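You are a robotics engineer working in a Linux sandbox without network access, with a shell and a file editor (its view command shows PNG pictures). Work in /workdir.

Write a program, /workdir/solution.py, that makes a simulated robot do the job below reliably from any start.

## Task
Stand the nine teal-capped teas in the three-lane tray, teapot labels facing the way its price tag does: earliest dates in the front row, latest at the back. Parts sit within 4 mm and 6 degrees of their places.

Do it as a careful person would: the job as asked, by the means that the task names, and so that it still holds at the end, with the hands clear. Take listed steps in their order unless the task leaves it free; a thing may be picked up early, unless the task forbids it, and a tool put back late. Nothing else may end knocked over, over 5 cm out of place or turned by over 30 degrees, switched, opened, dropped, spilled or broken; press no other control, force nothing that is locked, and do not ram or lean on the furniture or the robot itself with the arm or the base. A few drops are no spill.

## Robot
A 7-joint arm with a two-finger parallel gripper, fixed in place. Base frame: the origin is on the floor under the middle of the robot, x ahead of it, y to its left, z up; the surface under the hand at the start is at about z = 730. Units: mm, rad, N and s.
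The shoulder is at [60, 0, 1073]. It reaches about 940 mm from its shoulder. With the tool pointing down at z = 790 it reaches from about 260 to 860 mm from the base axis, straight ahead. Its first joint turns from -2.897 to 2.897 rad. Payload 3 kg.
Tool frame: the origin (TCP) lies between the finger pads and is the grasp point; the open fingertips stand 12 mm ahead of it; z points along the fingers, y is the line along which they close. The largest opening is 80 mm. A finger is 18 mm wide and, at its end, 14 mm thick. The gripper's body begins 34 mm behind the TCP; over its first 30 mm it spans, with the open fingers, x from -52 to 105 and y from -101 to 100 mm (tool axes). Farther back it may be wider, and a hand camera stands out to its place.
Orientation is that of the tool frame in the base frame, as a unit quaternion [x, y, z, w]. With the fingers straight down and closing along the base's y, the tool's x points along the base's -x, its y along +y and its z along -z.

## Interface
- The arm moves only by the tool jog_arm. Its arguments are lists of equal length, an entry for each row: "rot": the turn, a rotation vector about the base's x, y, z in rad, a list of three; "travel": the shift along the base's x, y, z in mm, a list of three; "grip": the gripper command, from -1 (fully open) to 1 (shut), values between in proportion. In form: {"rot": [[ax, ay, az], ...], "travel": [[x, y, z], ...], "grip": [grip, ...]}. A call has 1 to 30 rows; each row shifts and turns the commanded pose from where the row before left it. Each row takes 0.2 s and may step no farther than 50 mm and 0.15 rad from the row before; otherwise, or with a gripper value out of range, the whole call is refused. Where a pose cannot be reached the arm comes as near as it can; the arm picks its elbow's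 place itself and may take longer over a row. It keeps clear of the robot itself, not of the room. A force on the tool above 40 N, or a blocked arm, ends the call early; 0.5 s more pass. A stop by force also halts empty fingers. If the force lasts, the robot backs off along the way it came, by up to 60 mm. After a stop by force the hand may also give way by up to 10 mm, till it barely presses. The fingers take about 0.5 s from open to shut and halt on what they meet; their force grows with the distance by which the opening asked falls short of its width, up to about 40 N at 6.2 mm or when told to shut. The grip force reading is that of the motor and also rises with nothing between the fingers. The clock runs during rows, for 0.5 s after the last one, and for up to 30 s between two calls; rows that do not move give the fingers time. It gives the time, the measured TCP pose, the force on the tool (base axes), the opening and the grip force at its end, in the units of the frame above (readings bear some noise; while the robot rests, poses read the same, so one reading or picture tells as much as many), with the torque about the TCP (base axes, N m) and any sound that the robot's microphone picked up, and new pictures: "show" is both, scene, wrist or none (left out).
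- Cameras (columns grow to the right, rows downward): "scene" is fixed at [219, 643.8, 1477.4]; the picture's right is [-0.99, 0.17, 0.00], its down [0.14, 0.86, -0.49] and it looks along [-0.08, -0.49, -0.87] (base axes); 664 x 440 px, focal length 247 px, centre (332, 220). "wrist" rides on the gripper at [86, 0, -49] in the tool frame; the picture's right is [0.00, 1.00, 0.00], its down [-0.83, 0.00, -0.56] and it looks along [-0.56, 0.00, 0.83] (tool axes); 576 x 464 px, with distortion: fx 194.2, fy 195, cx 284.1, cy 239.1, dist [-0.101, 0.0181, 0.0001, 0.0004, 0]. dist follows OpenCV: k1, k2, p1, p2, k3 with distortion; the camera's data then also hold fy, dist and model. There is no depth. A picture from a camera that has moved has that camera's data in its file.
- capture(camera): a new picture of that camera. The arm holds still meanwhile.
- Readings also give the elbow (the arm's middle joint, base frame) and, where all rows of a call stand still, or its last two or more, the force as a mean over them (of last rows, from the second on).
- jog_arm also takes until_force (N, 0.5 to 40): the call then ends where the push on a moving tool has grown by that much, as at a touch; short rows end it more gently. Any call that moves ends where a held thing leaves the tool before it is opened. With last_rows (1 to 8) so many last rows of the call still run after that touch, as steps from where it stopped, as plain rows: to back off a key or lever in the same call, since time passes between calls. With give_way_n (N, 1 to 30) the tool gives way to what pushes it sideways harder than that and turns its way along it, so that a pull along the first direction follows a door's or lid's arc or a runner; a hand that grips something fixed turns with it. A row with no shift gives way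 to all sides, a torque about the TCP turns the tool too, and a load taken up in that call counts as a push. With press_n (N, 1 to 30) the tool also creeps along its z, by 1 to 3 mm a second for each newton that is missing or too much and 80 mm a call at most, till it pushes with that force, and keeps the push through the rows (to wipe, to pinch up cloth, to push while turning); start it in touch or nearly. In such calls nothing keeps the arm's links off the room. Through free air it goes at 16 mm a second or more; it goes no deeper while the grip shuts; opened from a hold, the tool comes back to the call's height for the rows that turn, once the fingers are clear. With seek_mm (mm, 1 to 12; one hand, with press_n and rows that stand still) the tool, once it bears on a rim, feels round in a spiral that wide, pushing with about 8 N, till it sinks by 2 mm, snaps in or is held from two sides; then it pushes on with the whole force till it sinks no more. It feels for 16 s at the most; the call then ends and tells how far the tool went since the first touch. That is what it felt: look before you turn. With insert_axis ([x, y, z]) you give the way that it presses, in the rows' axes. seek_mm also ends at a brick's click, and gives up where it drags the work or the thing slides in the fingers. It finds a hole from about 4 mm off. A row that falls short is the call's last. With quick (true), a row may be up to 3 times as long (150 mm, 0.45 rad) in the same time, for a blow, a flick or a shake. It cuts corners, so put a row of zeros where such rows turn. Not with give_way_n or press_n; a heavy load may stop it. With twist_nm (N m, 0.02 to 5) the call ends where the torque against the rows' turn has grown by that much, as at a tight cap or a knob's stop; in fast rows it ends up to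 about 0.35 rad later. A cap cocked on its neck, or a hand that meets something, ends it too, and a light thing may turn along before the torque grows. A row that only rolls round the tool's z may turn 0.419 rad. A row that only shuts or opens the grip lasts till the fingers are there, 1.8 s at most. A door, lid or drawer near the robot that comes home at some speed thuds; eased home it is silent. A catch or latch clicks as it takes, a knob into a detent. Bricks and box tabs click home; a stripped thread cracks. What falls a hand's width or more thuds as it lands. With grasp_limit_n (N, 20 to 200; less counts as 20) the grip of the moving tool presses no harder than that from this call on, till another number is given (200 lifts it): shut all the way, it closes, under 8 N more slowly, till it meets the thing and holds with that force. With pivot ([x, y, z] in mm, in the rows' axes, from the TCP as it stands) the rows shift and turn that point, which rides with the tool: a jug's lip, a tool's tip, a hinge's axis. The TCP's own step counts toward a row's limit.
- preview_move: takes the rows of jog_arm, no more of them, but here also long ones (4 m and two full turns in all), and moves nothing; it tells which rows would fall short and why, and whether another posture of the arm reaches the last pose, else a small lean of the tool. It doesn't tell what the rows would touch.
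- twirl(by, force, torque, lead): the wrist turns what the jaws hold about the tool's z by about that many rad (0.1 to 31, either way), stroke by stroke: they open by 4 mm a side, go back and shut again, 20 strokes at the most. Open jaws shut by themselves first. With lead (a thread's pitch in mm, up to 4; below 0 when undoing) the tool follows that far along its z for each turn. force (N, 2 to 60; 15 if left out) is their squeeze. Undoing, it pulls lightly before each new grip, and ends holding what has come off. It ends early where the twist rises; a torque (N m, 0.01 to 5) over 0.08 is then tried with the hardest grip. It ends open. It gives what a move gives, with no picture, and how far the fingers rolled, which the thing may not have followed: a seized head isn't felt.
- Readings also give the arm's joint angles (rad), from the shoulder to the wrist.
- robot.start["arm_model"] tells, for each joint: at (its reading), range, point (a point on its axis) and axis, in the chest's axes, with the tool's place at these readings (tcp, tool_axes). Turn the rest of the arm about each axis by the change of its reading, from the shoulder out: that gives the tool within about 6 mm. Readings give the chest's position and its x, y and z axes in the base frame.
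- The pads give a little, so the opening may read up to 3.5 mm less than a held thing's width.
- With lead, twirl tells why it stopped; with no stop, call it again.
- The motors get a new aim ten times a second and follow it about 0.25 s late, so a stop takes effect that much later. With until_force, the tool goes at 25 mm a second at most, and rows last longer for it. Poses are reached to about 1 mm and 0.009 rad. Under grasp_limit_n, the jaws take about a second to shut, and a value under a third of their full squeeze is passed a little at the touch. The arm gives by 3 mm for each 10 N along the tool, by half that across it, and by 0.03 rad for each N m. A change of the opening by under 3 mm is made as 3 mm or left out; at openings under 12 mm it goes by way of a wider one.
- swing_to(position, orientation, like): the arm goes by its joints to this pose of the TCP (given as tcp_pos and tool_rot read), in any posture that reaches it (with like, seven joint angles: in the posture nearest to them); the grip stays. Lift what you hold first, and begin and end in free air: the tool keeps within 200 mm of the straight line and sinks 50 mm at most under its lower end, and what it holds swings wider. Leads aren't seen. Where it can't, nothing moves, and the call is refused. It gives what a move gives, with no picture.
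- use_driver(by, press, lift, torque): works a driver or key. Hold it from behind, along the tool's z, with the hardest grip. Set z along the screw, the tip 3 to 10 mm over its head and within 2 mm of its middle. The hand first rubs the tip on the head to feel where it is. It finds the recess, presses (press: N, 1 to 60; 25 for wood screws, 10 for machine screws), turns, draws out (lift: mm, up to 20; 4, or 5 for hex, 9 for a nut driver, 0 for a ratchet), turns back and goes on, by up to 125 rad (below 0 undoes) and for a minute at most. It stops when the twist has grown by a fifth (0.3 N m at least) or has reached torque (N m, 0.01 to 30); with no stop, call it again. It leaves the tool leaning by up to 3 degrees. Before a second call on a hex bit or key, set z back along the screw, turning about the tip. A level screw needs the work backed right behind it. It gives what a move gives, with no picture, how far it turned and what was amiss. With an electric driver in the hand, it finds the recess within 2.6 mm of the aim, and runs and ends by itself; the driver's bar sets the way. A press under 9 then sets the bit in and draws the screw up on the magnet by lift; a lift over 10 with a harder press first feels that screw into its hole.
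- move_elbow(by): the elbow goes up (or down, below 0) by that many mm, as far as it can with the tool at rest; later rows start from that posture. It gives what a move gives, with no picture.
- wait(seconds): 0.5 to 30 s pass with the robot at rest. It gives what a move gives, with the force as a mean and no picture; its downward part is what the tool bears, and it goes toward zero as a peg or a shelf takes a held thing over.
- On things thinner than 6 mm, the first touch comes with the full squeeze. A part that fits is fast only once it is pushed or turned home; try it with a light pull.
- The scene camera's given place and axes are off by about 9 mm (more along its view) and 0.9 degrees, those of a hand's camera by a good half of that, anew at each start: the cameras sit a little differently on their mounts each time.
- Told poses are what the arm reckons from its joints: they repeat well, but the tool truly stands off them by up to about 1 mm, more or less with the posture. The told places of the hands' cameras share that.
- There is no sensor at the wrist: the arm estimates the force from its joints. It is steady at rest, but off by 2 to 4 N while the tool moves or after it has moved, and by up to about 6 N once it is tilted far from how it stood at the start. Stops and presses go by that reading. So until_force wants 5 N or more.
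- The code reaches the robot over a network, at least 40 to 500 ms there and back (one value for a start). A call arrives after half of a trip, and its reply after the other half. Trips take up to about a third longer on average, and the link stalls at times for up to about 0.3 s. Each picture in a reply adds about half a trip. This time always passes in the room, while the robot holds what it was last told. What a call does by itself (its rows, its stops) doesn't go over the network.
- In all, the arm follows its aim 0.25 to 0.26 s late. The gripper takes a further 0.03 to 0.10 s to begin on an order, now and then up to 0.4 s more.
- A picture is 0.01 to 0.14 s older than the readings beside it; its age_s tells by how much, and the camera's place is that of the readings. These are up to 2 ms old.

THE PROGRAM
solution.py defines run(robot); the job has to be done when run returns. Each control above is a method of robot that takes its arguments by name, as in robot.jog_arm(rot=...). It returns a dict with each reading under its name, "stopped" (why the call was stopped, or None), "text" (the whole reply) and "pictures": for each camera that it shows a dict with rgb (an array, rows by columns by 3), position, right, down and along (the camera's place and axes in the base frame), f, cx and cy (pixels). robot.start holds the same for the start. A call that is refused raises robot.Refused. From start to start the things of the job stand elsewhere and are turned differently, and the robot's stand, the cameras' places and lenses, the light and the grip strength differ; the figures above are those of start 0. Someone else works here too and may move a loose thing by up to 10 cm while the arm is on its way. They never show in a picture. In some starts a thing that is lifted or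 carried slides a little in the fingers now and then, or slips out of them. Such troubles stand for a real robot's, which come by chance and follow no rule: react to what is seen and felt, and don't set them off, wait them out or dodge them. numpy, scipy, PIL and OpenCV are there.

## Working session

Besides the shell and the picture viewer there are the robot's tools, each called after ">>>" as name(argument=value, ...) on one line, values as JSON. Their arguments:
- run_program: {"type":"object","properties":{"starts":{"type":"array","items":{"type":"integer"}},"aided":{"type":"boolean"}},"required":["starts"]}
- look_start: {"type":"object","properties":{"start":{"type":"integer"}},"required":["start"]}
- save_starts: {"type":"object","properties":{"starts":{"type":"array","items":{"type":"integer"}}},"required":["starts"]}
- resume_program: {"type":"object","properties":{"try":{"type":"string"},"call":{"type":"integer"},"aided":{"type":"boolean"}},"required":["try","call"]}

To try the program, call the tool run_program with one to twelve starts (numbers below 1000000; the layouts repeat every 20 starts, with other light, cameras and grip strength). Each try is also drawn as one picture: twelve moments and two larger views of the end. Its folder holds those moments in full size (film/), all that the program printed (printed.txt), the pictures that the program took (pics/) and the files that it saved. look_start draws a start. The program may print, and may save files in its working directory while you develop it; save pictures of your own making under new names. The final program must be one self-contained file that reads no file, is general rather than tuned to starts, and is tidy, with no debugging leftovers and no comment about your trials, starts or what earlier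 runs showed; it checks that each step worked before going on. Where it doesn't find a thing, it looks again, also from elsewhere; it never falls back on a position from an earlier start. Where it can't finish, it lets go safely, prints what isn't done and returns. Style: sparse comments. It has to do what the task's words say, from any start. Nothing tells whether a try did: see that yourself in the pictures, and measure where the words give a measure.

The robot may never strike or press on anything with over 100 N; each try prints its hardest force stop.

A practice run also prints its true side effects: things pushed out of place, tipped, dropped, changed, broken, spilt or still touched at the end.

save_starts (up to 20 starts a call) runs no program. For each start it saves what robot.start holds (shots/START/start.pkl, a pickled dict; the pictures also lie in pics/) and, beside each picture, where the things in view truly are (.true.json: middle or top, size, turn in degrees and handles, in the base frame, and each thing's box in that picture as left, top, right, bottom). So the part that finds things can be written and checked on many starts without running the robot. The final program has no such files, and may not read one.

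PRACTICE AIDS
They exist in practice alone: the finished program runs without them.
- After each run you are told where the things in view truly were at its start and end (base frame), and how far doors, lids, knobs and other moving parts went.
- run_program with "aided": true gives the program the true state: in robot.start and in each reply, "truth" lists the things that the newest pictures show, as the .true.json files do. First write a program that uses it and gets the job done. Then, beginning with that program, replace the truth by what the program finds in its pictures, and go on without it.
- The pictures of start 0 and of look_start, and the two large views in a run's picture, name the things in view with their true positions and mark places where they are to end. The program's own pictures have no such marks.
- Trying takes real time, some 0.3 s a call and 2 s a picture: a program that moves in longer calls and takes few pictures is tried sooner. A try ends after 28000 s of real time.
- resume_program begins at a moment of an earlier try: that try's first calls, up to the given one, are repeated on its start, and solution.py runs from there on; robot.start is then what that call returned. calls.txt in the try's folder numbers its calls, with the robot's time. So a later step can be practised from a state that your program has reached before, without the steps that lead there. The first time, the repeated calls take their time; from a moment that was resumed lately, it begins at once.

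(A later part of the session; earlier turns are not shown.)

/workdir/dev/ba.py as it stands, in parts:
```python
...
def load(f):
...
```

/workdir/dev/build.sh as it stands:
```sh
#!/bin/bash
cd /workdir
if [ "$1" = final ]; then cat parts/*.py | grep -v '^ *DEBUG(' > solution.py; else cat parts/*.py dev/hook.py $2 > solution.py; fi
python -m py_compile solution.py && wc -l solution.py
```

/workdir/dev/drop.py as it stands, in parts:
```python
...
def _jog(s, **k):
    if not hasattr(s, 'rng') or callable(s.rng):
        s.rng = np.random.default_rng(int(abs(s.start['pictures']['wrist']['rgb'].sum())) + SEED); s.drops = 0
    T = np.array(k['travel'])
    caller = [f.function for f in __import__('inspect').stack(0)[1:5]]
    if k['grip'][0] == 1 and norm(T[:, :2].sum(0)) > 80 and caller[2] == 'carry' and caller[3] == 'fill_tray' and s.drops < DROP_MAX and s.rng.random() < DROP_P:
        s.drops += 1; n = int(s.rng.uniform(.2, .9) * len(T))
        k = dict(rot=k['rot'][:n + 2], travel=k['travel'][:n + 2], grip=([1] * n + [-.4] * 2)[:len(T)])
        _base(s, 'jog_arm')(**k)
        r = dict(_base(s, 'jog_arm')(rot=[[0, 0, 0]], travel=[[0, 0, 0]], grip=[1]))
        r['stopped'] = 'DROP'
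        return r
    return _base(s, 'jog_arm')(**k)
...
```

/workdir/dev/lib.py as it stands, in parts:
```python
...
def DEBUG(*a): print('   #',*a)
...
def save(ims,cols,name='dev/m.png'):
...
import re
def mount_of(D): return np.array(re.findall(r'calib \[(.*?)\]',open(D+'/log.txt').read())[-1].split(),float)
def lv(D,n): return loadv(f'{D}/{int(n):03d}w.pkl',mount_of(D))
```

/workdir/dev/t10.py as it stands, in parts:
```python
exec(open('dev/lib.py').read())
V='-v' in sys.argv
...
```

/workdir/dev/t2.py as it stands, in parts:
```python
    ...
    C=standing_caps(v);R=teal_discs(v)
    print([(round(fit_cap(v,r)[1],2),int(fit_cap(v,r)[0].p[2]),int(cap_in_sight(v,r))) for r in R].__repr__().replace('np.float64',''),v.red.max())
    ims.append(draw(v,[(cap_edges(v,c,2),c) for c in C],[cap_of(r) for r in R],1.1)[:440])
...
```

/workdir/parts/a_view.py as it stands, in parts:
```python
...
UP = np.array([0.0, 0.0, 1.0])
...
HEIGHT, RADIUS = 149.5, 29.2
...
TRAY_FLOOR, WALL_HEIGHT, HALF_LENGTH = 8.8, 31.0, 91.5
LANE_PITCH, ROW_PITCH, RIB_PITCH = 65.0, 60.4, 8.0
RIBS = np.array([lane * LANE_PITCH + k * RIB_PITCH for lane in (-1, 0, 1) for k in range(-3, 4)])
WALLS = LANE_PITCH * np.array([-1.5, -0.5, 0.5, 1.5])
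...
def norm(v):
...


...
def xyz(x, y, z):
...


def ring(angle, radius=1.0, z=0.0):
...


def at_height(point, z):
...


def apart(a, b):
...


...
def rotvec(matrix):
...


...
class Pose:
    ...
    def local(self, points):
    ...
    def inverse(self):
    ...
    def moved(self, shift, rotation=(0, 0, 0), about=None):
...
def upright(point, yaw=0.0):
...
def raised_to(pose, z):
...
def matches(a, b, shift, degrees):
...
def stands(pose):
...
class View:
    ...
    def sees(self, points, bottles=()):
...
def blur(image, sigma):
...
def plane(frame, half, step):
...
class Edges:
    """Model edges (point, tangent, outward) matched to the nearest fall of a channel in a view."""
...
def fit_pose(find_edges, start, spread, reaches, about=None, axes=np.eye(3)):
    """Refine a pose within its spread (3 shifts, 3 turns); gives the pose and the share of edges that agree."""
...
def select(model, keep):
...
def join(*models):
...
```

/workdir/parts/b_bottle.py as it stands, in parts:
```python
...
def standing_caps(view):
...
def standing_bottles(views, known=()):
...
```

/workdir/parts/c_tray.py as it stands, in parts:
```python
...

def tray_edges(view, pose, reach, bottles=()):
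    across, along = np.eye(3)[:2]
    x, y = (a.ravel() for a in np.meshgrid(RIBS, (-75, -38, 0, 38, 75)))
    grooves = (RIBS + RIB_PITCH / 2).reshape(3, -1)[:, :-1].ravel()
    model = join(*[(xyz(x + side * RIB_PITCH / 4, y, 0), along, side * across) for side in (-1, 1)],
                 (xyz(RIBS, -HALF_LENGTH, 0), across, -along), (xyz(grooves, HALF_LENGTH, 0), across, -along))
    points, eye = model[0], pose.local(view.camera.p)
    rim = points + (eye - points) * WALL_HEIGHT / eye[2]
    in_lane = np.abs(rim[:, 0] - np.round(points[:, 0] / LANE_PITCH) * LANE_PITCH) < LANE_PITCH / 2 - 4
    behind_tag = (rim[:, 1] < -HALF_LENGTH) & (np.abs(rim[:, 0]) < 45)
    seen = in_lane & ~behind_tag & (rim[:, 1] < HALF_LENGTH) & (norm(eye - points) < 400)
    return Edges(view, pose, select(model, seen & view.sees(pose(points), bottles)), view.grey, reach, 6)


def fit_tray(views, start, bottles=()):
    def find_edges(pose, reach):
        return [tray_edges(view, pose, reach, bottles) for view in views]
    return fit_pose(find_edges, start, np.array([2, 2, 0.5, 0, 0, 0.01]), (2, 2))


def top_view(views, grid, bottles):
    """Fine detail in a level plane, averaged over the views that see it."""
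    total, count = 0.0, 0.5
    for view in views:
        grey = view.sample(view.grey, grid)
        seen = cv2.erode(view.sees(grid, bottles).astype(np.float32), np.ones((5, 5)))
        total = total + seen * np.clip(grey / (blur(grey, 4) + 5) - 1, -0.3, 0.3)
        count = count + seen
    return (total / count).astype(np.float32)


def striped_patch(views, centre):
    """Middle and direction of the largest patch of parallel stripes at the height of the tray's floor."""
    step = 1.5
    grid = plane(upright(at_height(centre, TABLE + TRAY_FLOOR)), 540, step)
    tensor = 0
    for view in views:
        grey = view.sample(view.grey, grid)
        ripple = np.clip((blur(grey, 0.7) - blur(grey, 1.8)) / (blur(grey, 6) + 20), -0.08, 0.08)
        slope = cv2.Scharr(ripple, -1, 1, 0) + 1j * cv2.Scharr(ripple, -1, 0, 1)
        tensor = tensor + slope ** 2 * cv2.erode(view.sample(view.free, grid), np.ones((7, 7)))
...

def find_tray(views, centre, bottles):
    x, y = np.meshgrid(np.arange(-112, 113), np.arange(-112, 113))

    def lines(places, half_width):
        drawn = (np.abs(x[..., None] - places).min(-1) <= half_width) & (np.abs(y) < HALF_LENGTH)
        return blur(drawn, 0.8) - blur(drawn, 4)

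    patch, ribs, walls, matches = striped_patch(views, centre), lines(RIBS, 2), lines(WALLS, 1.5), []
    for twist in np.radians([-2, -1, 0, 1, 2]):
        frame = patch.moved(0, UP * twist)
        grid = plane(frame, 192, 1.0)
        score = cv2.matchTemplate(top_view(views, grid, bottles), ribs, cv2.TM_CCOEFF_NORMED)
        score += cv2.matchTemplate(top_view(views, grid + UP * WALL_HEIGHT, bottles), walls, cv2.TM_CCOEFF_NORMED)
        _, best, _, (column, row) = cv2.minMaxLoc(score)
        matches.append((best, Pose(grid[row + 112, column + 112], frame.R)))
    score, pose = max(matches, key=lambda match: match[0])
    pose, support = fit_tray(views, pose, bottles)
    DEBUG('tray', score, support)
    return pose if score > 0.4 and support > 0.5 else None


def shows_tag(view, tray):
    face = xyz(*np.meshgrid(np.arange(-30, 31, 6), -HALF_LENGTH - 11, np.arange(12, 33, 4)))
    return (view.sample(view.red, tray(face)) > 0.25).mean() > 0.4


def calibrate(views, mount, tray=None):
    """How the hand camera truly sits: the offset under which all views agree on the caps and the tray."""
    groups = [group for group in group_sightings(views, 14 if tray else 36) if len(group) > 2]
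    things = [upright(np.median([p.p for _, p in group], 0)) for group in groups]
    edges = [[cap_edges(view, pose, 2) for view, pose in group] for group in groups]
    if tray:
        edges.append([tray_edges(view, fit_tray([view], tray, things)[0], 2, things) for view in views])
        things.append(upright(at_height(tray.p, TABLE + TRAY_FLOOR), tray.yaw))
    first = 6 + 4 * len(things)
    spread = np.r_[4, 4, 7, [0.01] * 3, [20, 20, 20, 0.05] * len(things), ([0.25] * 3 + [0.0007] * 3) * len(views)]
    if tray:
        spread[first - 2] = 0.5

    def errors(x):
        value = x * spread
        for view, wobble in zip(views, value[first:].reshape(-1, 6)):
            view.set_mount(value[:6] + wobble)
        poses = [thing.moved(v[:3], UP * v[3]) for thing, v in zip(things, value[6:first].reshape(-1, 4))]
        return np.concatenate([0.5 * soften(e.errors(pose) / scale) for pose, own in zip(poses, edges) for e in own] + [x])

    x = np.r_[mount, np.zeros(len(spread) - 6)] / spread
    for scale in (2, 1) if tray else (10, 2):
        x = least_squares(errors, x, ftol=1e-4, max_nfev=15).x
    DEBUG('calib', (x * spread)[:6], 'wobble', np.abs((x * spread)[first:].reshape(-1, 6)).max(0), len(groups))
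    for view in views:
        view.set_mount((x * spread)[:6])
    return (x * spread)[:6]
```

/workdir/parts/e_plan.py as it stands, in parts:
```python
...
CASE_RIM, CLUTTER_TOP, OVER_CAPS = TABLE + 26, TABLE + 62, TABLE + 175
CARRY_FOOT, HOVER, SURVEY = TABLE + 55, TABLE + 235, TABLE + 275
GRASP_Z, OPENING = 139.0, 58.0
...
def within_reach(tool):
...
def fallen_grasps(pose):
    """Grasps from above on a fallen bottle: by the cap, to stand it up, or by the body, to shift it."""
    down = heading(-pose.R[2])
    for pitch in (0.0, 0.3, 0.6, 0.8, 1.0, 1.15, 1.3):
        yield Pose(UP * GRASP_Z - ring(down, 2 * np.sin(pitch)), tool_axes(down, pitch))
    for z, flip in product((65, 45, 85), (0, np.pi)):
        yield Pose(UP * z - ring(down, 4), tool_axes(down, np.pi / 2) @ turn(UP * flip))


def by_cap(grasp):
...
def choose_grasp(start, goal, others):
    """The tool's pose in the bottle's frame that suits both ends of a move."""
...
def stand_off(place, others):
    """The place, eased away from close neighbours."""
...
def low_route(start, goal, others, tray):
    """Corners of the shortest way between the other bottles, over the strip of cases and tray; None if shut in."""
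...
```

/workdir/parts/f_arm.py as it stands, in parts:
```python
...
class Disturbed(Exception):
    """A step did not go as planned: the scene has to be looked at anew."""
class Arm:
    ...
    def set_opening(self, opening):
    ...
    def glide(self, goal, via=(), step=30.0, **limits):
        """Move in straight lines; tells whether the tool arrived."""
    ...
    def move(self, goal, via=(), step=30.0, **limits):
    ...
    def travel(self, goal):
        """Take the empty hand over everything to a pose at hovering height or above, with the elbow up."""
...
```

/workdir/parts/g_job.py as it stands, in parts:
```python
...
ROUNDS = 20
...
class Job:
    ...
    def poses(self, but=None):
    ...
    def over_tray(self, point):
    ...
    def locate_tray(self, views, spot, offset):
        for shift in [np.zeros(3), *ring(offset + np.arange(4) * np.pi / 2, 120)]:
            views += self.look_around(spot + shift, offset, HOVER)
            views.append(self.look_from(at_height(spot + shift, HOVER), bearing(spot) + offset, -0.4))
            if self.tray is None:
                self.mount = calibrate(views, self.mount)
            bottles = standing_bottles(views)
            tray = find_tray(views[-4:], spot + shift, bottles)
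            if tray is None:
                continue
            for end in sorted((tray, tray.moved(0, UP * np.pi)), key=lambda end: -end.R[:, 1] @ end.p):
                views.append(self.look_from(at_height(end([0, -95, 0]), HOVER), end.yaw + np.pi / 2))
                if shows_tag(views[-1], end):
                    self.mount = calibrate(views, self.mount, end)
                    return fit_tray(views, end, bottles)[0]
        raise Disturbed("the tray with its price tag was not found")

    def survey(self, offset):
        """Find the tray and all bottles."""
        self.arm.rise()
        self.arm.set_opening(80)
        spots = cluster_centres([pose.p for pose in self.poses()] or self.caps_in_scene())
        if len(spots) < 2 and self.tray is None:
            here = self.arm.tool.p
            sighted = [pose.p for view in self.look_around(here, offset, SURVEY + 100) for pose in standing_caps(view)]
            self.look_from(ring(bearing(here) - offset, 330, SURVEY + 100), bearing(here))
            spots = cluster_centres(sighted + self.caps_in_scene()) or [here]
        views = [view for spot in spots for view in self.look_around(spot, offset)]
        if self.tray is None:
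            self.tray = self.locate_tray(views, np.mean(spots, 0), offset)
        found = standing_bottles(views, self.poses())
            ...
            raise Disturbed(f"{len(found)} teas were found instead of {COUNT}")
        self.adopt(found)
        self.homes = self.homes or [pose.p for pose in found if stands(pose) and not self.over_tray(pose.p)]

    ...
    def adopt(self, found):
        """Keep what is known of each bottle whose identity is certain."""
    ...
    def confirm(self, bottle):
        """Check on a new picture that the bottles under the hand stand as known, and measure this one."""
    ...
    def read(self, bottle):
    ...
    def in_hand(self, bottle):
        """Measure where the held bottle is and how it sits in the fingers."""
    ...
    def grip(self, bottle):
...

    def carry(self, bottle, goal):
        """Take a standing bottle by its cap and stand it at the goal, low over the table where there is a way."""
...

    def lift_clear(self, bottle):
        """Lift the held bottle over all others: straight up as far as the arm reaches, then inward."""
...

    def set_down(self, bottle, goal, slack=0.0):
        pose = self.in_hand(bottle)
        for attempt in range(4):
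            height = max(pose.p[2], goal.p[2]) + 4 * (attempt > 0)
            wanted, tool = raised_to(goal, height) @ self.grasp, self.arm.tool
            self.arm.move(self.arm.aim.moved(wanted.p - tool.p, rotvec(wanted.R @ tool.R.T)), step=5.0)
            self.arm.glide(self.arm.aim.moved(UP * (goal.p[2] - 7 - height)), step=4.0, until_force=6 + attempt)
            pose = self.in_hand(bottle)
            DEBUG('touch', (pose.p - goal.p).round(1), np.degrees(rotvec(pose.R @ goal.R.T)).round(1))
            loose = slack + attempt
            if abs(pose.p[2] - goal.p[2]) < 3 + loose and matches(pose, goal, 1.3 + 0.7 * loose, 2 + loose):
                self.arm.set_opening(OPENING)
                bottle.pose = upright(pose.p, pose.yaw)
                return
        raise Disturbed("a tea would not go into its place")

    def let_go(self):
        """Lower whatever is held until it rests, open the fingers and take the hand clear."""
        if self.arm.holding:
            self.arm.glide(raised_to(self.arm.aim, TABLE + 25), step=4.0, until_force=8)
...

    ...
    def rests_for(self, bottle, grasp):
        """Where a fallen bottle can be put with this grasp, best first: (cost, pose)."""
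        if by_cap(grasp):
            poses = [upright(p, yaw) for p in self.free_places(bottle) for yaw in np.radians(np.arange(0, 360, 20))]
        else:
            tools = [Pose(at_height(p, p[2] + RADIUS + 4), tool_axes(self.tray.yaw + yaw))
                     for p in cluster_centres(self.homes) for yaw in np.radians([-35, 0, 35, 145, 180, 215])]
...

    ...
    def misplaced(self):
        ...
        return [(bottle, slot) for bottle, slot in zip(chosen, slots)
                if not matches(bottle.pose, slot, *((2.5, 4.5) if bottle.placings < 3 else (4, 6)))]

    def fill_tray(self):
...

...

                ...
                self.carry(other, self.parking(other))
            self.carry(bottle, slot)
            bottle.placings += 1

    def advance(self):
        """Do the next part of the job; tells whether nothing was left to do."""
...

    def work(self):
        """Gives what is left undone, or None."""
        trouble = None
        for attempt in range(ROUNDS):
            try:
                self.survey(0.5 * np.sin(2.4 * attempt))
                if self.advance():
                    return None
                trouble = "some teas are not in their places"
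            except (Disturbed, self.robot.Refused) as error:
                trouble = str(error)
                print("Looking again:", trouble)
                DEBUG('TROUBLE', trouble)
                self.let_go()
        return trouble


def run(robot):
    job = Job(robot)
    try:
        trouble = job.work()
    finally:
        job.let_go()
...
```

```bash
cd /workdir && python - <<'E'
p='parts/c_tray.py';s=open(p).read()
a=s.index('def find_tray');b=s.index('def shows_tag')
s=s[:a]+'''def match_tray(views, guess, degrees, bottles):
    """The pose near the guess at which ribs and walls lie best on the pictures, and its score."""
    x, y = np.meshgrid(np.arange(-112, 113), np.arange(-112, 113))

    def lines(places, half_width):
        drawn = (np.abs(x[..., None] - places).min(-1) <= half_width) & (np.abs(y) < HALF_LENGTH)
        return blur(drawn, 0.8) - blur(drawn, 4)

    ribs, walls, found = lines(RIBS, 2), lines(WALLS, 1.5) + lines(np.array([-1, 1]) * (HALF_LENGTH + 1.5), 1.5).T, []
    for twist in np.radians(degrees):
        frame = guess.moved(0, UP * twist)
        grid = plane(frame, 192, 1.0)
        score = cv2.matchTemplate(top_view(views, grid, bottles), ribs, cv2.TM_CCOEFF_NORMED)
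        score += cv2.matchTemplate(top_view(views, grid + UP * WALL_HEIGHT, bottles), walls, cv2.TM_CCOEFF_NORMED)
        _, best, _, (column, row) = cv2.minMaxLoc(score)
        found.append((Pose(grid[row + 112, column + 112], frame.R), best))
    return max(found, key=lambda match: match[1])


def find_tray(views, centre, bottles):
    pose, score = match_tray(views, striped_patch(views, centre), (-2, -1, 0, 1, 2), bottles)
    pose, support = fit_tray(views, pose, bottles)
    DEBUG('tray', score, support)
    return pose if score > 0.4 and support > 0.5 else None


'''+s[b:]
open(p,'w').write(s)
E
cat > dev/t12.py <<'E'
exec(open('dev/lib.py').read())
ims=[]
for D in sys.argv[1:]:
    L=open(D+'/log.txt').read()
    m=re.findall(r'> <\[(.*?)\] (\S+)>',L)[0];tray=upright(np.array(m[0].split(),float),np.radians(float(m[1])))
    for f in sorted(glob.glob(D+'/*w.pkl')):
        st=pickle.load(open(f,'rb'))[0];p=np.array(st['tcp_pos'])
        if not(30<st['opening']<45 and p[2]>915 and apart(p,tray.p)<110): continue
        v=lv(D,f[-8:-5]);t=time.time()
        pose,score=match_tray([v],tray,[0],v.B);t=time.time()-t
        fit,sup=fit_tray([v],tray,v.B);e=tray_edges(v,tray,2,v.B)
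        wrong=[round(fit_tray([v],tray.moved(tray.R@s),v.B)[1],2) for s in ([4,0,0],[8,0,0],[32,0,0],[0,5,0],[0,30,0])]
        print(f[-8:-5],tray.local(pose.p)[:2].round(),round(score,2),'fit',tray.local(fit.p).round(1),round(np.degrees(fit.yaw-tray.yaw),2),round(sup,2),e.sought,wrong,round(t,1))
        g=plane(tray,140,1.)
        if D==sys.argv[1]: ims.append(np.repeat(np.vstack([top_view([v],g,v.B),top_view([v],g+UP*WALL_HEIGHT,v.B)])[...,None]*600+128,3,2).clip(0,255).astype(np.uint8))
save(ims,9)
E
python dev/t12.py runs/008_start1 runs/008_start13 | sed 's/np.float64//g'
```

```text
045 [-0. -3.] 0.9 fit [-0.1  0.4 -0.1] -0.03 0.99 168 [0.0, (0.96), (0.77), (0.85), (0.84)] 0.3
050 [-0.  2.] 0.78 fit [ 0.2  0.6 -0.1] -0.02 0.95 139 [0.0, (0.86), (0.67), (0.84), (0.7)] 0.2
055 [-0. -3.] 0.74 fit [ 0.1  0.9 -0.1] -0.03 0.94 109 [0.0, (0.9), (0.67), (0.88), (0.72)] 0.2
060 [0. 1.] 0.61 fit [-0.3  0.1 -0.1] -0.02 1.0 95 [0.0, (0.93), (0.64), (0.91), (0.64)] 0.2
066 [  0. -33.] 0.35 fit [ 0.2  0.6 -0.1] 0.03 0.97 34 [0.0, (0.89), 0.0, (0.79), (0.62)] 0.2
071 [ -0. -32.] 0.42 fit [-0.2 -0.1 -0.1] 0.01 1.0 47 [0.0, (0.91), (0.64), (0.89), (0.84)] 0.2
077 [24.  3.] 0.36 fit [0.1 1.5 0. ] 0.04 0.75 32 [0.0, (0.68), (0.53), (0.82), (0.55)] 0.2
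082 [ 0. -6.] 0.36 fit [-0.5  0.3 -0. ] -0.03 1.0 36 [0.0, (0.76), (0.42), (0.79), (0.64)] 0.2
087 [1. 1.] 0.23 fit [-0.3 -0.5 -0. ] 0.03 0.9 11 [0.0, (0.57), (0.34), 0.0, (0.68)] 0.2
043 [ 0. -4.] 0.88 fit [ 0.1  0.3 -0.1] -0.04 0.94 163 [(0.06), (0.89), (0.71), (0.86), (0.83)] 0.2
049 [0. 2.] 0.74 fit [ 0.1  0.2 -0.1] -0.02 0.95 134 [(0.05), (0.88), (0.71), (0.88), (0.7)] 0.2
054 [0. 0.] 0.67 fit [-0.4 -0.7 -0.5] 0.01 0.98 97 [(0.28), (0.86), (0.68), (0.88), (0.77)] 0.2
059 [0. 2.] 0.52 fit [ 0.4  0.3 -0. ] 0.03 0.88 49 [0.0, (0.8), (0.59), (0.9), (0.51)] 0.2
064 [ 0. -7.] 0.35 fit [ 0.4  0.3 -0. ] 0.0 1.0 33 [0.0, (0.93), (0.67), (0.85), (0.64)] 0.2
069 [ 65. -33.] 0.42 fit [-0.2 -0.5 -0.2] 0.02 0.98 49 [0.0, (0.91), (0.65), (0.89), (0.84)] 0.2
075 [  0. -43.] 0.38 fit [-0.2  0.2  0. ] 0.04 0.88 41 [0.0, (0.82), (0.58), (0.83), (0.56)] 0.2
080 [ 0. -7.] 0.36 fit [-0.3  0.3 -0. ] -0.02 1.0 33 [(0.75), (0.83), (0.49), (0.82), (0.62)] 0.2
085 [1. 0.] 0.22 fit [-0.6  0.   0. ] 0.1 0.91 12 [0.0, (0.65), (0.31), (0.9), (0.74)] 0.2
```

View /workdir/dev/m.png

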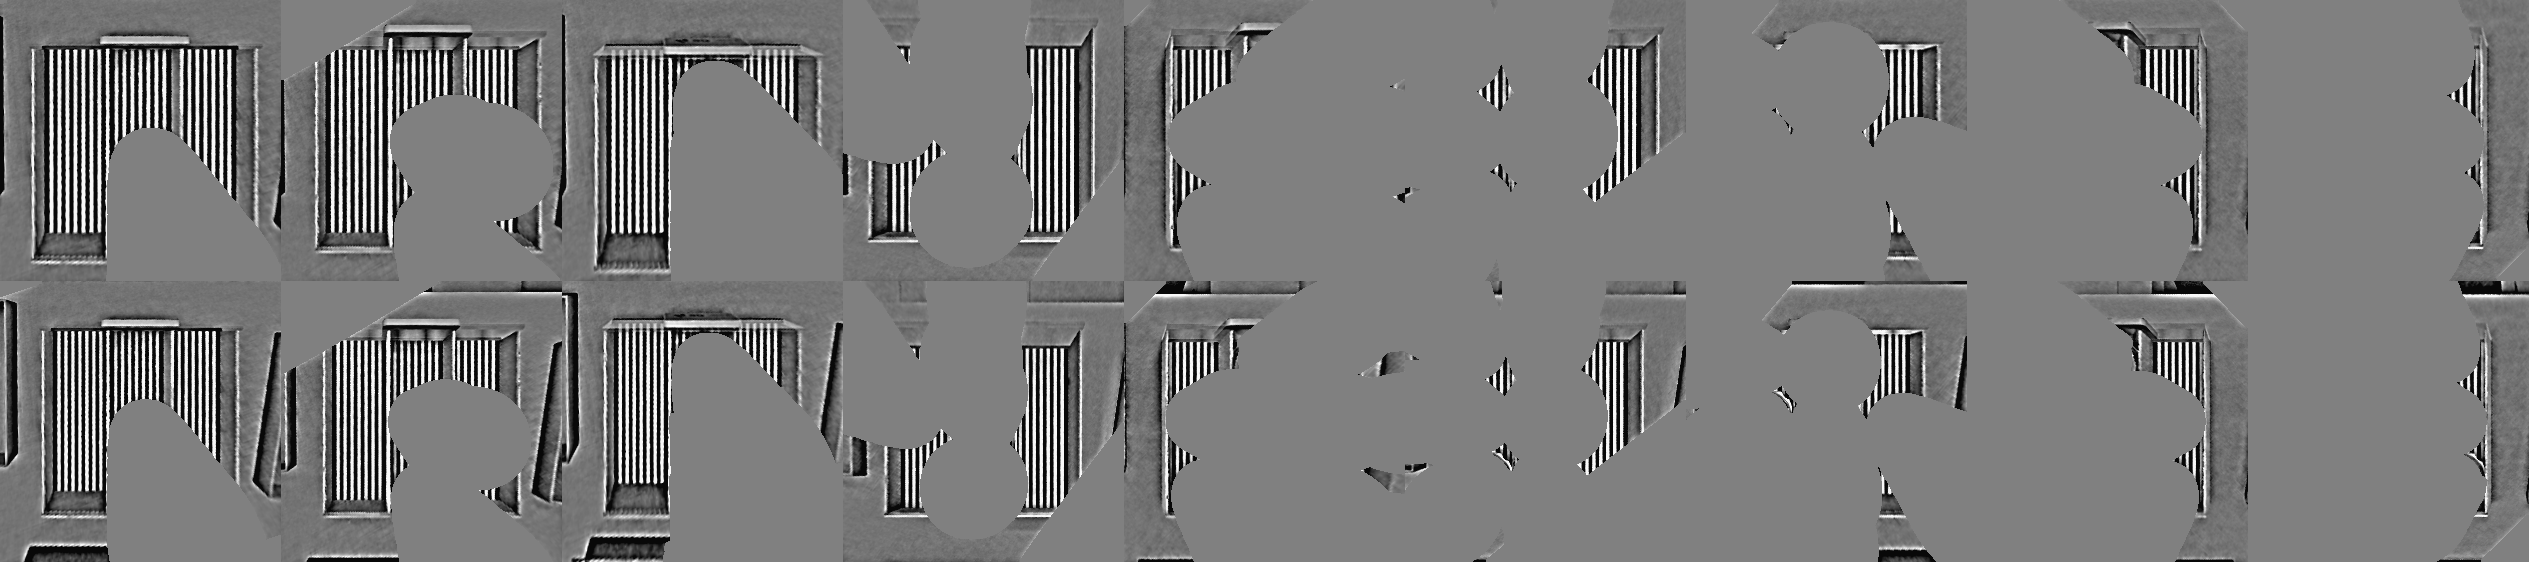

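```bash
cd /workdir && python - <<'E'
p='parts/c_tray.py';s=open(p).read()
a=s.index('def tray_edges');b=s.index('def top_view')
s=s[:a]+'''def tray_edges(view, pose, reach, bottles=()):
    """The sides of the ribs in the tray's floor, and their ends."""
    across, along = np.eye(3)[:2]
    x, y = (a.ravel() for a in np.meshgrid(RIBS, (-80, -31, 0, 31, 80)))
    grooves = (RIBS + RIB_PITCH / 2).reshape(3, -1)[:, :-1].ravel()
    sides = join(*[(xyz(x + side * RIB_PITCH / 4, y, 0), along, side * across) for side in (-1, 1)])
    ends = join((xyz(RIBS, -HALF_LENGTH, 0), across, -along), (xyz(grooves, HALF_LENGTH, 0), across, -along))
    eye, edges = pose.local(view.camera.p), []
    for model in (sides, ends):
        points = model[0]
        rim = points + (eye - points) * WALL_HEIGHT / eye[2]
        in_lane = np.abs(rim[:, 0] - np.round(points[:, 0] / LANE_PITCH) * LANE_PITCH) < LANE_PITCH / 2 - 4
        behind_tag = (rim[:, 1] < -HALF_LENGTH) & (np.abs(rim[:, 0]) < 45)
        seen = in_lane & ~behind_tag & (rim[:, 1] < HALF_LENGTH) & (norm(eye - points) < 400)
        edges.append(Edges(view, pose, select(model, seen & view.sees(pose(points), bottles)), view.grey, reach, 6))
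    return edges


def fit_tray(views, start, bottles=(), reaches=(2, 2)):
    def find_edges(pose, reach):
        return [edges for view in views for edges in tray_edges(view, pose, reach, bottles)]
    return fit_pose(find_edges, start, np.array([2, 2, 0.5, 0, 0, 0.01]), reaches)


def astray(offsets):
    """Whether bottles that stand at these offsets from the tray's middle would stand in its walls."""
    x, y = np.abs(offsets[..., 0]), np.abs(offsets[..., 1])
    in_lane = (np.minimum(x, np.abs(x - LANE_PITCH)) < 4.5) & (y < HALF_LENGTH - RADIUS + 3.5)
    return ~in_lane & (np.hypot(np.maximum(x - WALLS[-1], 0), np.maximum(y - HALF_LENGTH, 0)) < RADIUS - 4)


def tray_stayed(views, tray, bottles):
    """False where the pictures or the standing bottles speak against this pose of the tray."""
    for edges, least in zip(zip(*(tray_edges(view, tray, 2, bottles) for view in views)), (0.75, 0.4)):
        DEBUG('stayed', sum((np.abs(e.errors(tray)) < 1.5).sum() for e in edges), sum(e.sought for e in edges))
        if sum((np.abs(e.errors(tray)) < 1.5).sum() for e in edges) < least * (sum(e.sought for e in edges) - 8):
            return False
    return not any(astray(tray.local(pose.p)) for pose in bottles if stands(pose) and pose.p[2] < tray.p[2] + 3)


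'''+s[b:]
a=s.index('def match_tray');b=s.index('def shows_tag')
s=s[:a]+'''def find_tray(views, guess, bottles):
    """The pose near the guess at which ribs and walls lie best on the pictures, or None."""
    x, y = np.meshgrid(np.arange(-112, 113), np.arange(-112, 113))

    def lines(places, half_width):
        drawn = (np.abs(x[..., None] - places).min(-1) <= half_width) & (np.abs(y) < HALF_LENGTH)
        return blur(drawn, 0.8) - blur(drawn, 4)

    half, found = 230, []
    patterns = lines(RIBS, 2), lines(WALLS, 1.5)
    tops = [top_view(views, plane(guess, half, 1.0) + UP * z, bottles) for z in (0, WALL_HEIGHT)]
    for degrees in range(-30, 31):
        frame, spin = guess.moved(0, UP * np.radians(degrees)), cv2.getRotationMatrix2D((half, half), degrees, 1)
        places = plane(frame, half - 112, 1.0)
        score = sum(cv2.matchTemplate(cv2.warpAffine(top, spin, top.shape), pattern, cv2.TM_CCOEFF_NORMED)
                    for top, pattern in zip(tops, patterns))
        score -= 0.1 * sum(astray((pose.p - places) @ frame.R) for pose in bottles if stands(pose))
        found.append((score.max(), Pose(places.reshape(-1, 3)[score.argmax()], frame.R)))
    score, pose = max(found, key=lambda match: match[0])
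    fits = [fit_tray(views, pose.moved(pose.R[:, 1] * shift), bottles) for shift in (0, -3, 3)]
    pose, support = max(fits, key=lambda fit: fit[1])
    DEBUG('tray', score, support)
    return pose if score > 0.25 and support > 0.5 else None


'''+s[b:]
s=s.replace("edges.append([tray_edges(view, fit_tray([view], tray, things)[0], 2, things) for view in views])","edges.append([e for view in views for e in tray_edges(view, fit_tray([view], tray, things)[0], 2, things)])")
s=s.replace("def fit_tray(views, start, bottles=(), reaches=(2, 2)):","def fit_tray(views, start, bottles=()):").replace("0.01]), reaches)","0.01]), (2, 2))")
open(p,'w').write(s)
E
cat > dev/t12.py <<'E'
exec(open('dev/lib.py').read())
out=[]
def DEBUG(*a):
    if a[0] in('stayed','tray'): out.append(tuple(round(float(x),2) for x in a[1:]))
rng=np.random.default_rng(0)
for D in sys.argv[1:]:
    L=open(D+'/log.txt').read()
    m=re.findall(r'> <\[(.*?)\] (\S+)>',L)[0];tray=upright(np.array(m[0].split(),float),np.radians(float(m[1])))
    fs=sorted(glob.glob(D+'/*w.pkl'));print(D)
    def report(name,vs,B,find):
        out.clear();ok=tray_stayed(vs,tray,B);o=list(out)
        wrong=''.join('X' if tray_stayed(vs,tray.moved(tray.R@s),B) else '.' for s in ([2,0,0],[4,0,0],[8,0,0],[32,0,0],[65,0,0],[0,3,0],[0,-5,0],[0,30,0]))
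        txt=''
        if find:
            out.clear();t=time.time();p=find_tray(vs,tray.moved(ring(rng.uniform(0,7),80),UP*rng.uniform(-.4,.4)),B)
            txt=f'find {None if p is None else (tray.local(p.p).round(1),round(np.degrees(p.yaw-tray.yaw),2))} {out} {time.time()-t:.1f}'
        print('  ',name,ok,o,wrong,txt)
    vs=[lv(D,f[-8:-5]) for f in fs[:10]];report('first',vs,standing_bottles(vs),True)
    vs=[lv(D,f[-8:-5]) for f in fs[-3:]];report('last',vs,standing_bottles(vs),True)
    for i,f in enumerate(fs):
        st=pickle.load(open(f,'rb'))[0];p=np.array(st['tcp_pos'])
        if not(30<st['opening']<45 and p[2]>915 and apart(p,tray.p)<110): continue
        v=lv(D,f[-8:-5]);report(f[-8:-5],[v],v.B,False)
E
python dev/t12.py runs/008_start1 runs/008_start13 runs/008_start12 runs/008_start4 | sed 's/np.float64//g;s/\.0\b//g'
```

```text
runs/008_start1
   first True [(883, 883), (125, 164)] X.XX.X.. find (array([-0. , -0.1,  0. ]), (0)) [(1.4, 0.96)] 5.1
   last True [(15, 16), (4, 11)] X....XX. find None [(0.2, 0.95)] 3
   045 True [(144, 144), (26, 26)] ..XXX..X 
   050 True [(107, 107), (19, 26)] ........ 
   055 True [(99, 99), (11, 17)] .......X 
   060 True [(82, 82), (18, 18)] ........ 
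   066 True [(21, 21), (5, 6)] ....XXX. 
   071 True [(41, 41), (4, 4)] .....X.. 
   077 True [(27, 28), (0, 8)] .....X.. 
   082 True [(22, 22), (7, 7)] .....X.. 
   087 True [(8, 8), (1, 1)] .....X.. 
runs/008_start13
   first True [(886, 886), (130, 165)] ..XX.X.. find (array([0. , 0. , 0.1]), (0)) [(1.4, 0.96)] 5.1
   last True [(24, 24), (3, 11)] .....XX. find None [(0.19, 0.72)] 2.2
   043 True [(139, 139), (17, 26)] ..XX.X.X 
   049 True [(103, 103), (16, 23)] ........ 
   054 True [(80, 80), (12, 13)] .....X.. 
   059 True [(37, 38), (7, 13)] X...X... 
   064 True [(21, 21), (7, 7)] X...XX.. 
   069 True [(38, 38), (4, 4)] ....XX.. 
   075 True [(33, 34), (7, 11)] .....X.. 
   080 True [(21, 21), (6, 7)] .....X.. 
   085 True [(8, 8), (0, 0)] .....X.. 
runs/008_start12
   first True [(853, 853), (118, 162)] ..XX.... find (array([-0. ,  0.1,  0.1]), (0.01)) [(1.45, 0.96)] 3.8
   last True [(19, 19), (2, 11)] X....XX. find None [(0.16, 0.93)] 2
   049 True [(135, 135), (10, 27)] ..X..X.. 
   055 True [(102, 102), (20, 23)] ........ 
   061 True [(78, 78), (14, 14)] .....X.. 
   066 True [(84, 84), (17, 17)] ....XX.. 
   072 True [(20, 20), (6, 6)] ....XXX. 
   077 True [(15, 16), (4, 9)] X...X.X. 
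   082 True [(30, 30), (3, 9)] ....XXX. 
   087 True [(19, 19), (6, 6)] ....XXX. 
   092 True [(8, 8), (0, 1)] .....XX. 
runs/008_start4
   first True [(815, 816), (103, 160)] X.XX.... find (array([0. , 0.1, 0. ]), (-0)) [(1.34, 0.94)] 5.8
   last False [(14, 15), (0, 10)] .....X.. find (array([0. , 3.2, 0. ]), (0.01)) [(0.26, 0.83)] 2.6
   044 True [(140, 140), (18, 26)] ..XX...X 
   060 True [(107, 107), (22, 26)] ........ 
   067 True [(80, 80), (13, 13)] .....X.. 
   073 True [(74, 74), (15, 16)] .....X.. 
   079 True [(58, 60), (4, 4)] .....XX. 
   084 True [(33, 34), (4, 4)] .....XX. 
   090 True [(27, 27), (0, 8)] .....XX. 
   095 True [(22, 23), (7, 7)] .....XX. 
   100 True [(8, 8), (0, 0)] .....XX. 
```

```bash
cd /workdir && python - <<'E'
p='parts/c_tray.py';s=open(p).read()
a=s.index('def tray_stayed');b=s.index('def top_view')
s=s[:a]+'''def tray_moved(views, tray, bottles):
    """Whether the ribs in sight lie otherwise than this pose of the tray says."""
    kinds = zip(*(tray_edges(view, tray, 2, bottles) for view in views))
    for edges, (share, spare) in zip(kinds, ((0.96, 3), (0.4, 14))):
        DEBUG('stayed', sum((np.abs(e.errors(tray)) < 1.5).sum() for e in edges), sum(e.sought for e in edges))
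        if sum((np.abs(e.errors(tray)) < 1.5).sum() for e in edges) < share * (sum(e.sought for e in edges) - spare):
            return True
    return False


'''+s[b:]
s=s.replace("(-80, -31, 0, 31, 80)","(-85, -31, 0, 31, 85)").replace("score > 0.25 and","score > 0.15 and")
open(p,'w').write(s)
E
sed -i 's/tray_stayed(/not tray_moved(/g' dev/t12.py; python dev/t12.py runs/008_start{0,3,7,12} | sed 's/np.float64//g;s/\.0\b//g'
```

```text
runs/008_start0
   first True [(910, 910), (108, 171)] ........ find (array([-0. ,  0.1, -0.1]), (0)) [(1.47, 0.94)] 6.3
   last True [(24, 24), (4, 7)] ..X..XX. find (array([-0.1,  0.1,  0.1]), (-0.08)) [(0.24, 0.91)] 2.7
   047 True [(136, 136), (10, 26)] ..X..X.. 
   052 True [(98, 98), (23, 23)] ........ 
   058 True [(77, 77), (13, 13)] .....XX. 
   063 True [(36, 39), (3, 10)] ..X..XX. 
   078 True [(19, 19), (7, 7)] ..X.XXXX 
   083 True [(33, 33), (4, 4)] ..X..XXX 
   089 True [(28, 29), (4, 8)] ..X..XX. 
   095 True [(24, 24), (6, 6)] ..X..XXX 
   100 True [(7, 7), (0, 0)] .....XXX 
runs/008_start3
   first True [(840, 840), (98, 159)] .....X.. find (array([-0.,  0.,  0.]), (0)) [(1.42, 0.94)] 4.8
   last True [(27, 28), (8, 11)] .....XX. find (array([-0.2,  1.9,  0.1]), (-0.2)) [(0.19, 0.91)] 2.8
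   050 True [(137, 137), (20, 26)] ..X..X.. 
   056 True [(105, 106), (25, 25)] ..X..... 
   061 True [(80, 80), (10, 16)] ..X..... 
   067 True [(39, 40), (4, 11)] X.X.XXX. 
   072 True [(19, 19), (7, 7)] ..X.XXXX 
   077 True [(39, 39), (5, 5)] ..X..XXX 
   082 True [(29, 29), (3, 7)] ..X..XX. 
   089 True [(22, 22), (6, 7)] .....XXX 
   095 True [(10, 10), (1, 1)] .....XX. 
runs/008_start7
   first True [(848, 848), (133, 160)] ........ find (array([-0. ,  0.1,  0. ]), (-0.01)) [(1.37, 0.97)] 4.5
   last True [(29, 29), (1, 9)] .....XX. find (array([0.1, 2.5, 0.1]), (0.01)) [(0.18, 0.93)] 2.1
   045 True [(143, 143), (21, 26)] ..X..X.. 
   051 True [(105, 105), (22, 23)] ..X..... 
   056 True [(75, 75), (12, 12)] .....XX. 
   061 True [(71, 72), (13, 13)] .....XX. 
   067 True [(19, 19), (7, 7)] ..X.XXXX 
   072 True [(28, 28), (4, 4)] ..X..XXX 
   078 True [(28, 28), (4, 7)] ..X..XX. 
   083 True [(17, 17), (6, 6)] X.X..XXX 
   088 True [(7, 7), (0, 0)] .....XXX 
runs/008_start12
   first True [(851, 851), (118, 162)] ........ find (array([0. , 0. , 0.1]), (0.01)) [(1.45, 0.95)] 3.7
   last True [(21, 22), (2, 11)] .....XX. find (array([0. , 2.6, 0.1]), (0.07)) [(0.17, 0.94)] 2.1
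   049 True [(135, 135), (10, 27)] ..X..X.. 
   055 True [(99, 99), (20, 23)] .....X.. 
   061 True [(78, 78), (14, 14)] .....XX. 
   066 True [(84, 84), (17, 17)] ..X..X.. 
   072 True [(20, 20), (6, 6)] ..XXXXXX 
   077 True [(24, 26), (4, 9)] .....X.X 
   082 True [(32, 32), (3, 9)] ..X..XX. 
   087 True [(19, 19), (6, 6)] ..X..XXX 
   092 True [(8, 8), (0, 1)] .....XX. 
```

```bash
cd /workdir && python - <<'E'
p='parts/g_job.py';s=open(p).read()
def rep(a,b):
    global s
    assert a in s,a
    s=s.replace(a,b)
rep('''            tray = find_tray(views[-4:], spot + shift, bottles)
''','''            tray = find_tray(views[-7:], self.tray or striped_patch(views[-4:], spot + shift), bottles)
''')
rep('''                    self.mount = calibrate(views, self.mount, end)
''','''                    if self.tray is None:
                        self.mount = calibrate(views, self.mount, end)
''')
rep('''        self.adopt(found)
''','''        anchored = any(self.over_tray(new.p) and matches(old, new, 2, 6) for old in self.poses() for new in found)
        if not anchored and tray_moved(views, self.tray, found):
            self.tray = self.locate_tray(views, self.tray.p, offset)
            DEBUG('relocated', self.tray)
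        self.adopt(found)
''')
a=s.index('    def carry(');b=s.index('    def lift_clear')
s=s[:a]+'''    def carry(self, bottle, goal, check_tray=False):
        """Take a standing bottle by its cap and stand it at the goal, or else back where it was."""
        grasp = choose_grasp(bottle.pose, goal, self.poses(bottle))
        self.arm.travel(raised_to(bottle.pose @ grasp, HOVER))
        self.arm.set_opening(OPENING)
        self.arm.move((bottle.pose @ grasp).moved(UP * 50))
        self.confirm(bottle)
        start = bottle.pose
        self.arm.move(start @ grasp, step=12.0)
        self.grip(bottle)
        try:
            self.bring(bottle, goal)
            if check_tray and tray_moved([self.view], self.tray, self.poses()):
                raise Disturbed("the tray is not where it was")
            self.set_down(bottle, goal)
        except Disturbed:
            bottle.pose = self.arm.tool @ self.grasp.inverse()
            if self.arm.holding:
                self.bring(bottle, start)
                self.set_down(bottle, start, slack=2.0)
            raise
        self.arm.move(self.arm.aim.moved(UP * 50), step=15.0)
        self.confirm(bottle)

    def bring(self, bottle, goal):
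        """Take the held bottle to just over the goal, low over the table where there is a way."""
        if apart(bottle.pose.p, goal.p) < 10:
            self.arm.move(self.arm.aim.moved(UP * 6), step=5.0)
            self.arm.move(upright(bottle.pose.p + UP * 6, goal.yaw) @ self.grasp)
        else:
            self.arm.move(self.arm.aim.moved(UP * max(0, CARRY_FOOT - bottle.pose.p[2])), step=15.0)
            start = self.in_hand(bottle)
            others = self.poses(bottle)
            others += [cap for cap in standing_caps(self.view) if all(apart(cap.p, p.p) > 10 for p in self.poses())]
            above = upright(at_height(stand_off(goal.p, others), CARRY_FOOT), goal.yaw)
            end, corners = above @ self.grasp, low_route(start.p, above.p, others, self.tray)
            DEBUG('route', corners)
            if corners is None:
                self.lift_clear(bottle)
                self.arm.move(within_reach(raised_to(above, OVER_CAPS) @ self.grasp))
                self.in_hand(bottle)
                self.arm.move(above @ self.grasp, step=12.0)
            else:
                self.arm.move(end, [at_height(corner, end.p[2]) for corner in corners], step=25.0)
        self.in_hand(bottle)

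'''+s[b:]
a=s.index('    def set_down(');b=s.index('    def let_go')
s=s[:a]+'''    def set_down(self, bottle, goal, slack=0.0):
        """Lower the bottle till it touches, and let go once it is seen to stand at the goal."""
        for attempt in range(5):
            lift, gain = (4, 0.65) if attempt else (0, 1.0)
            height = max(bottle.pose.p[2], goal.p[2]) + lift
            wanted, tool = raised_to(goal, height) @ self.grasp, self.arm.tool
            shift, rotation = (wanted.p - tool.p) * [gain, gain, 1], gain * rotvec(wanted.R @ tool.R.T)
            self.arm.move(self.arm.aim.moved(shift, rotation), step=5.0)
            self.arm.glide(self.arm.aim.moved(UP * (goal.p[2] - 7 - height)), step=4.0, until_force=6 + attempt)
            pose = self.in_hand(bottle)
            DEBUG('touch', (pose.p - goal.p).round(1), np.degrees(rotvec(pose.R @ goal.R.T)).round(1))
            loose = slack + 0.15 * attempt ** 2
            if abs(pose.p[2] - goal.p[2]) < 3 + 2 * loose and matches(pose, goal, 1.3 + loose, 2 + loose):
                self.arm.set_opening(OPENING)
                bottle.pose = upright(pose.p, pose.yaw)
                return
        raise Disturbed("a tea would not go into its place")

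'''+s[b:]
rep('''                if by_cap(grasp):
                    self.set_down(bottle, rest, slack=2.0)
''','''                if by_cap(grasp):
                    self.in_hand(bottle)
                    self.set_down(bottle, rest, slack=2.0)
''')
rep('''            self.carry(bottle, slot)
            bottle.placings += 1
''','''            bottle.placings += 1
            self.carry(bottle, slot, check_tray=bottle.placings == 1)
''')
rep("(2.5, 4.5) if bottle.placings < 3","(2.2, 4.5) if bottle.placings < 4")
a=s.index('    def work(');b=s.index('def run(robot)')
s=s[:a]+'''    def work(self):
        """Gives what is left undone, or None."""
        trouble, vain_surveys = None, 0
        for attempt in range(ROUNDS):
            try:
                vain_surveys += 1
                self.survey(0.5 * np.sin(2.4 * attempt))
                vain_surveys = 0
                if self.advance():
                    return None
                trouble = "some teas are not in their places"
            except (Disturbed, self.robot.Refused) as error:
                trouble = str(error)
                print("Looking again:", trouble)
                DEBUG('TROUBLE', trouble)
                self.let_go()
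                if vain_surveys == 4:
                    break
        return trouble


'''+s[b:]
open(p,'w').write(s)
p='parts/e_plan.py';s=open(p).read()
rep("1.15, 1.3):","1.15, 1.3, 1.42):")
open(p,'w').write(s)
p='dev/drop.py';s=open(p).read()
rep("stack(0)[1:5]","stack(0)[1:6]")
rep("caller[2] == 'carry' and caller[3] == 'fill_tray'","caller[2] == 'bring' and caller[4] == 'fill_tray'")
rep("0.45, 3","0.4, 2")
open(p,'w').write(s)
E
dev/build.sh dev dev/drop.py
```

```text
1560 solution.py
```

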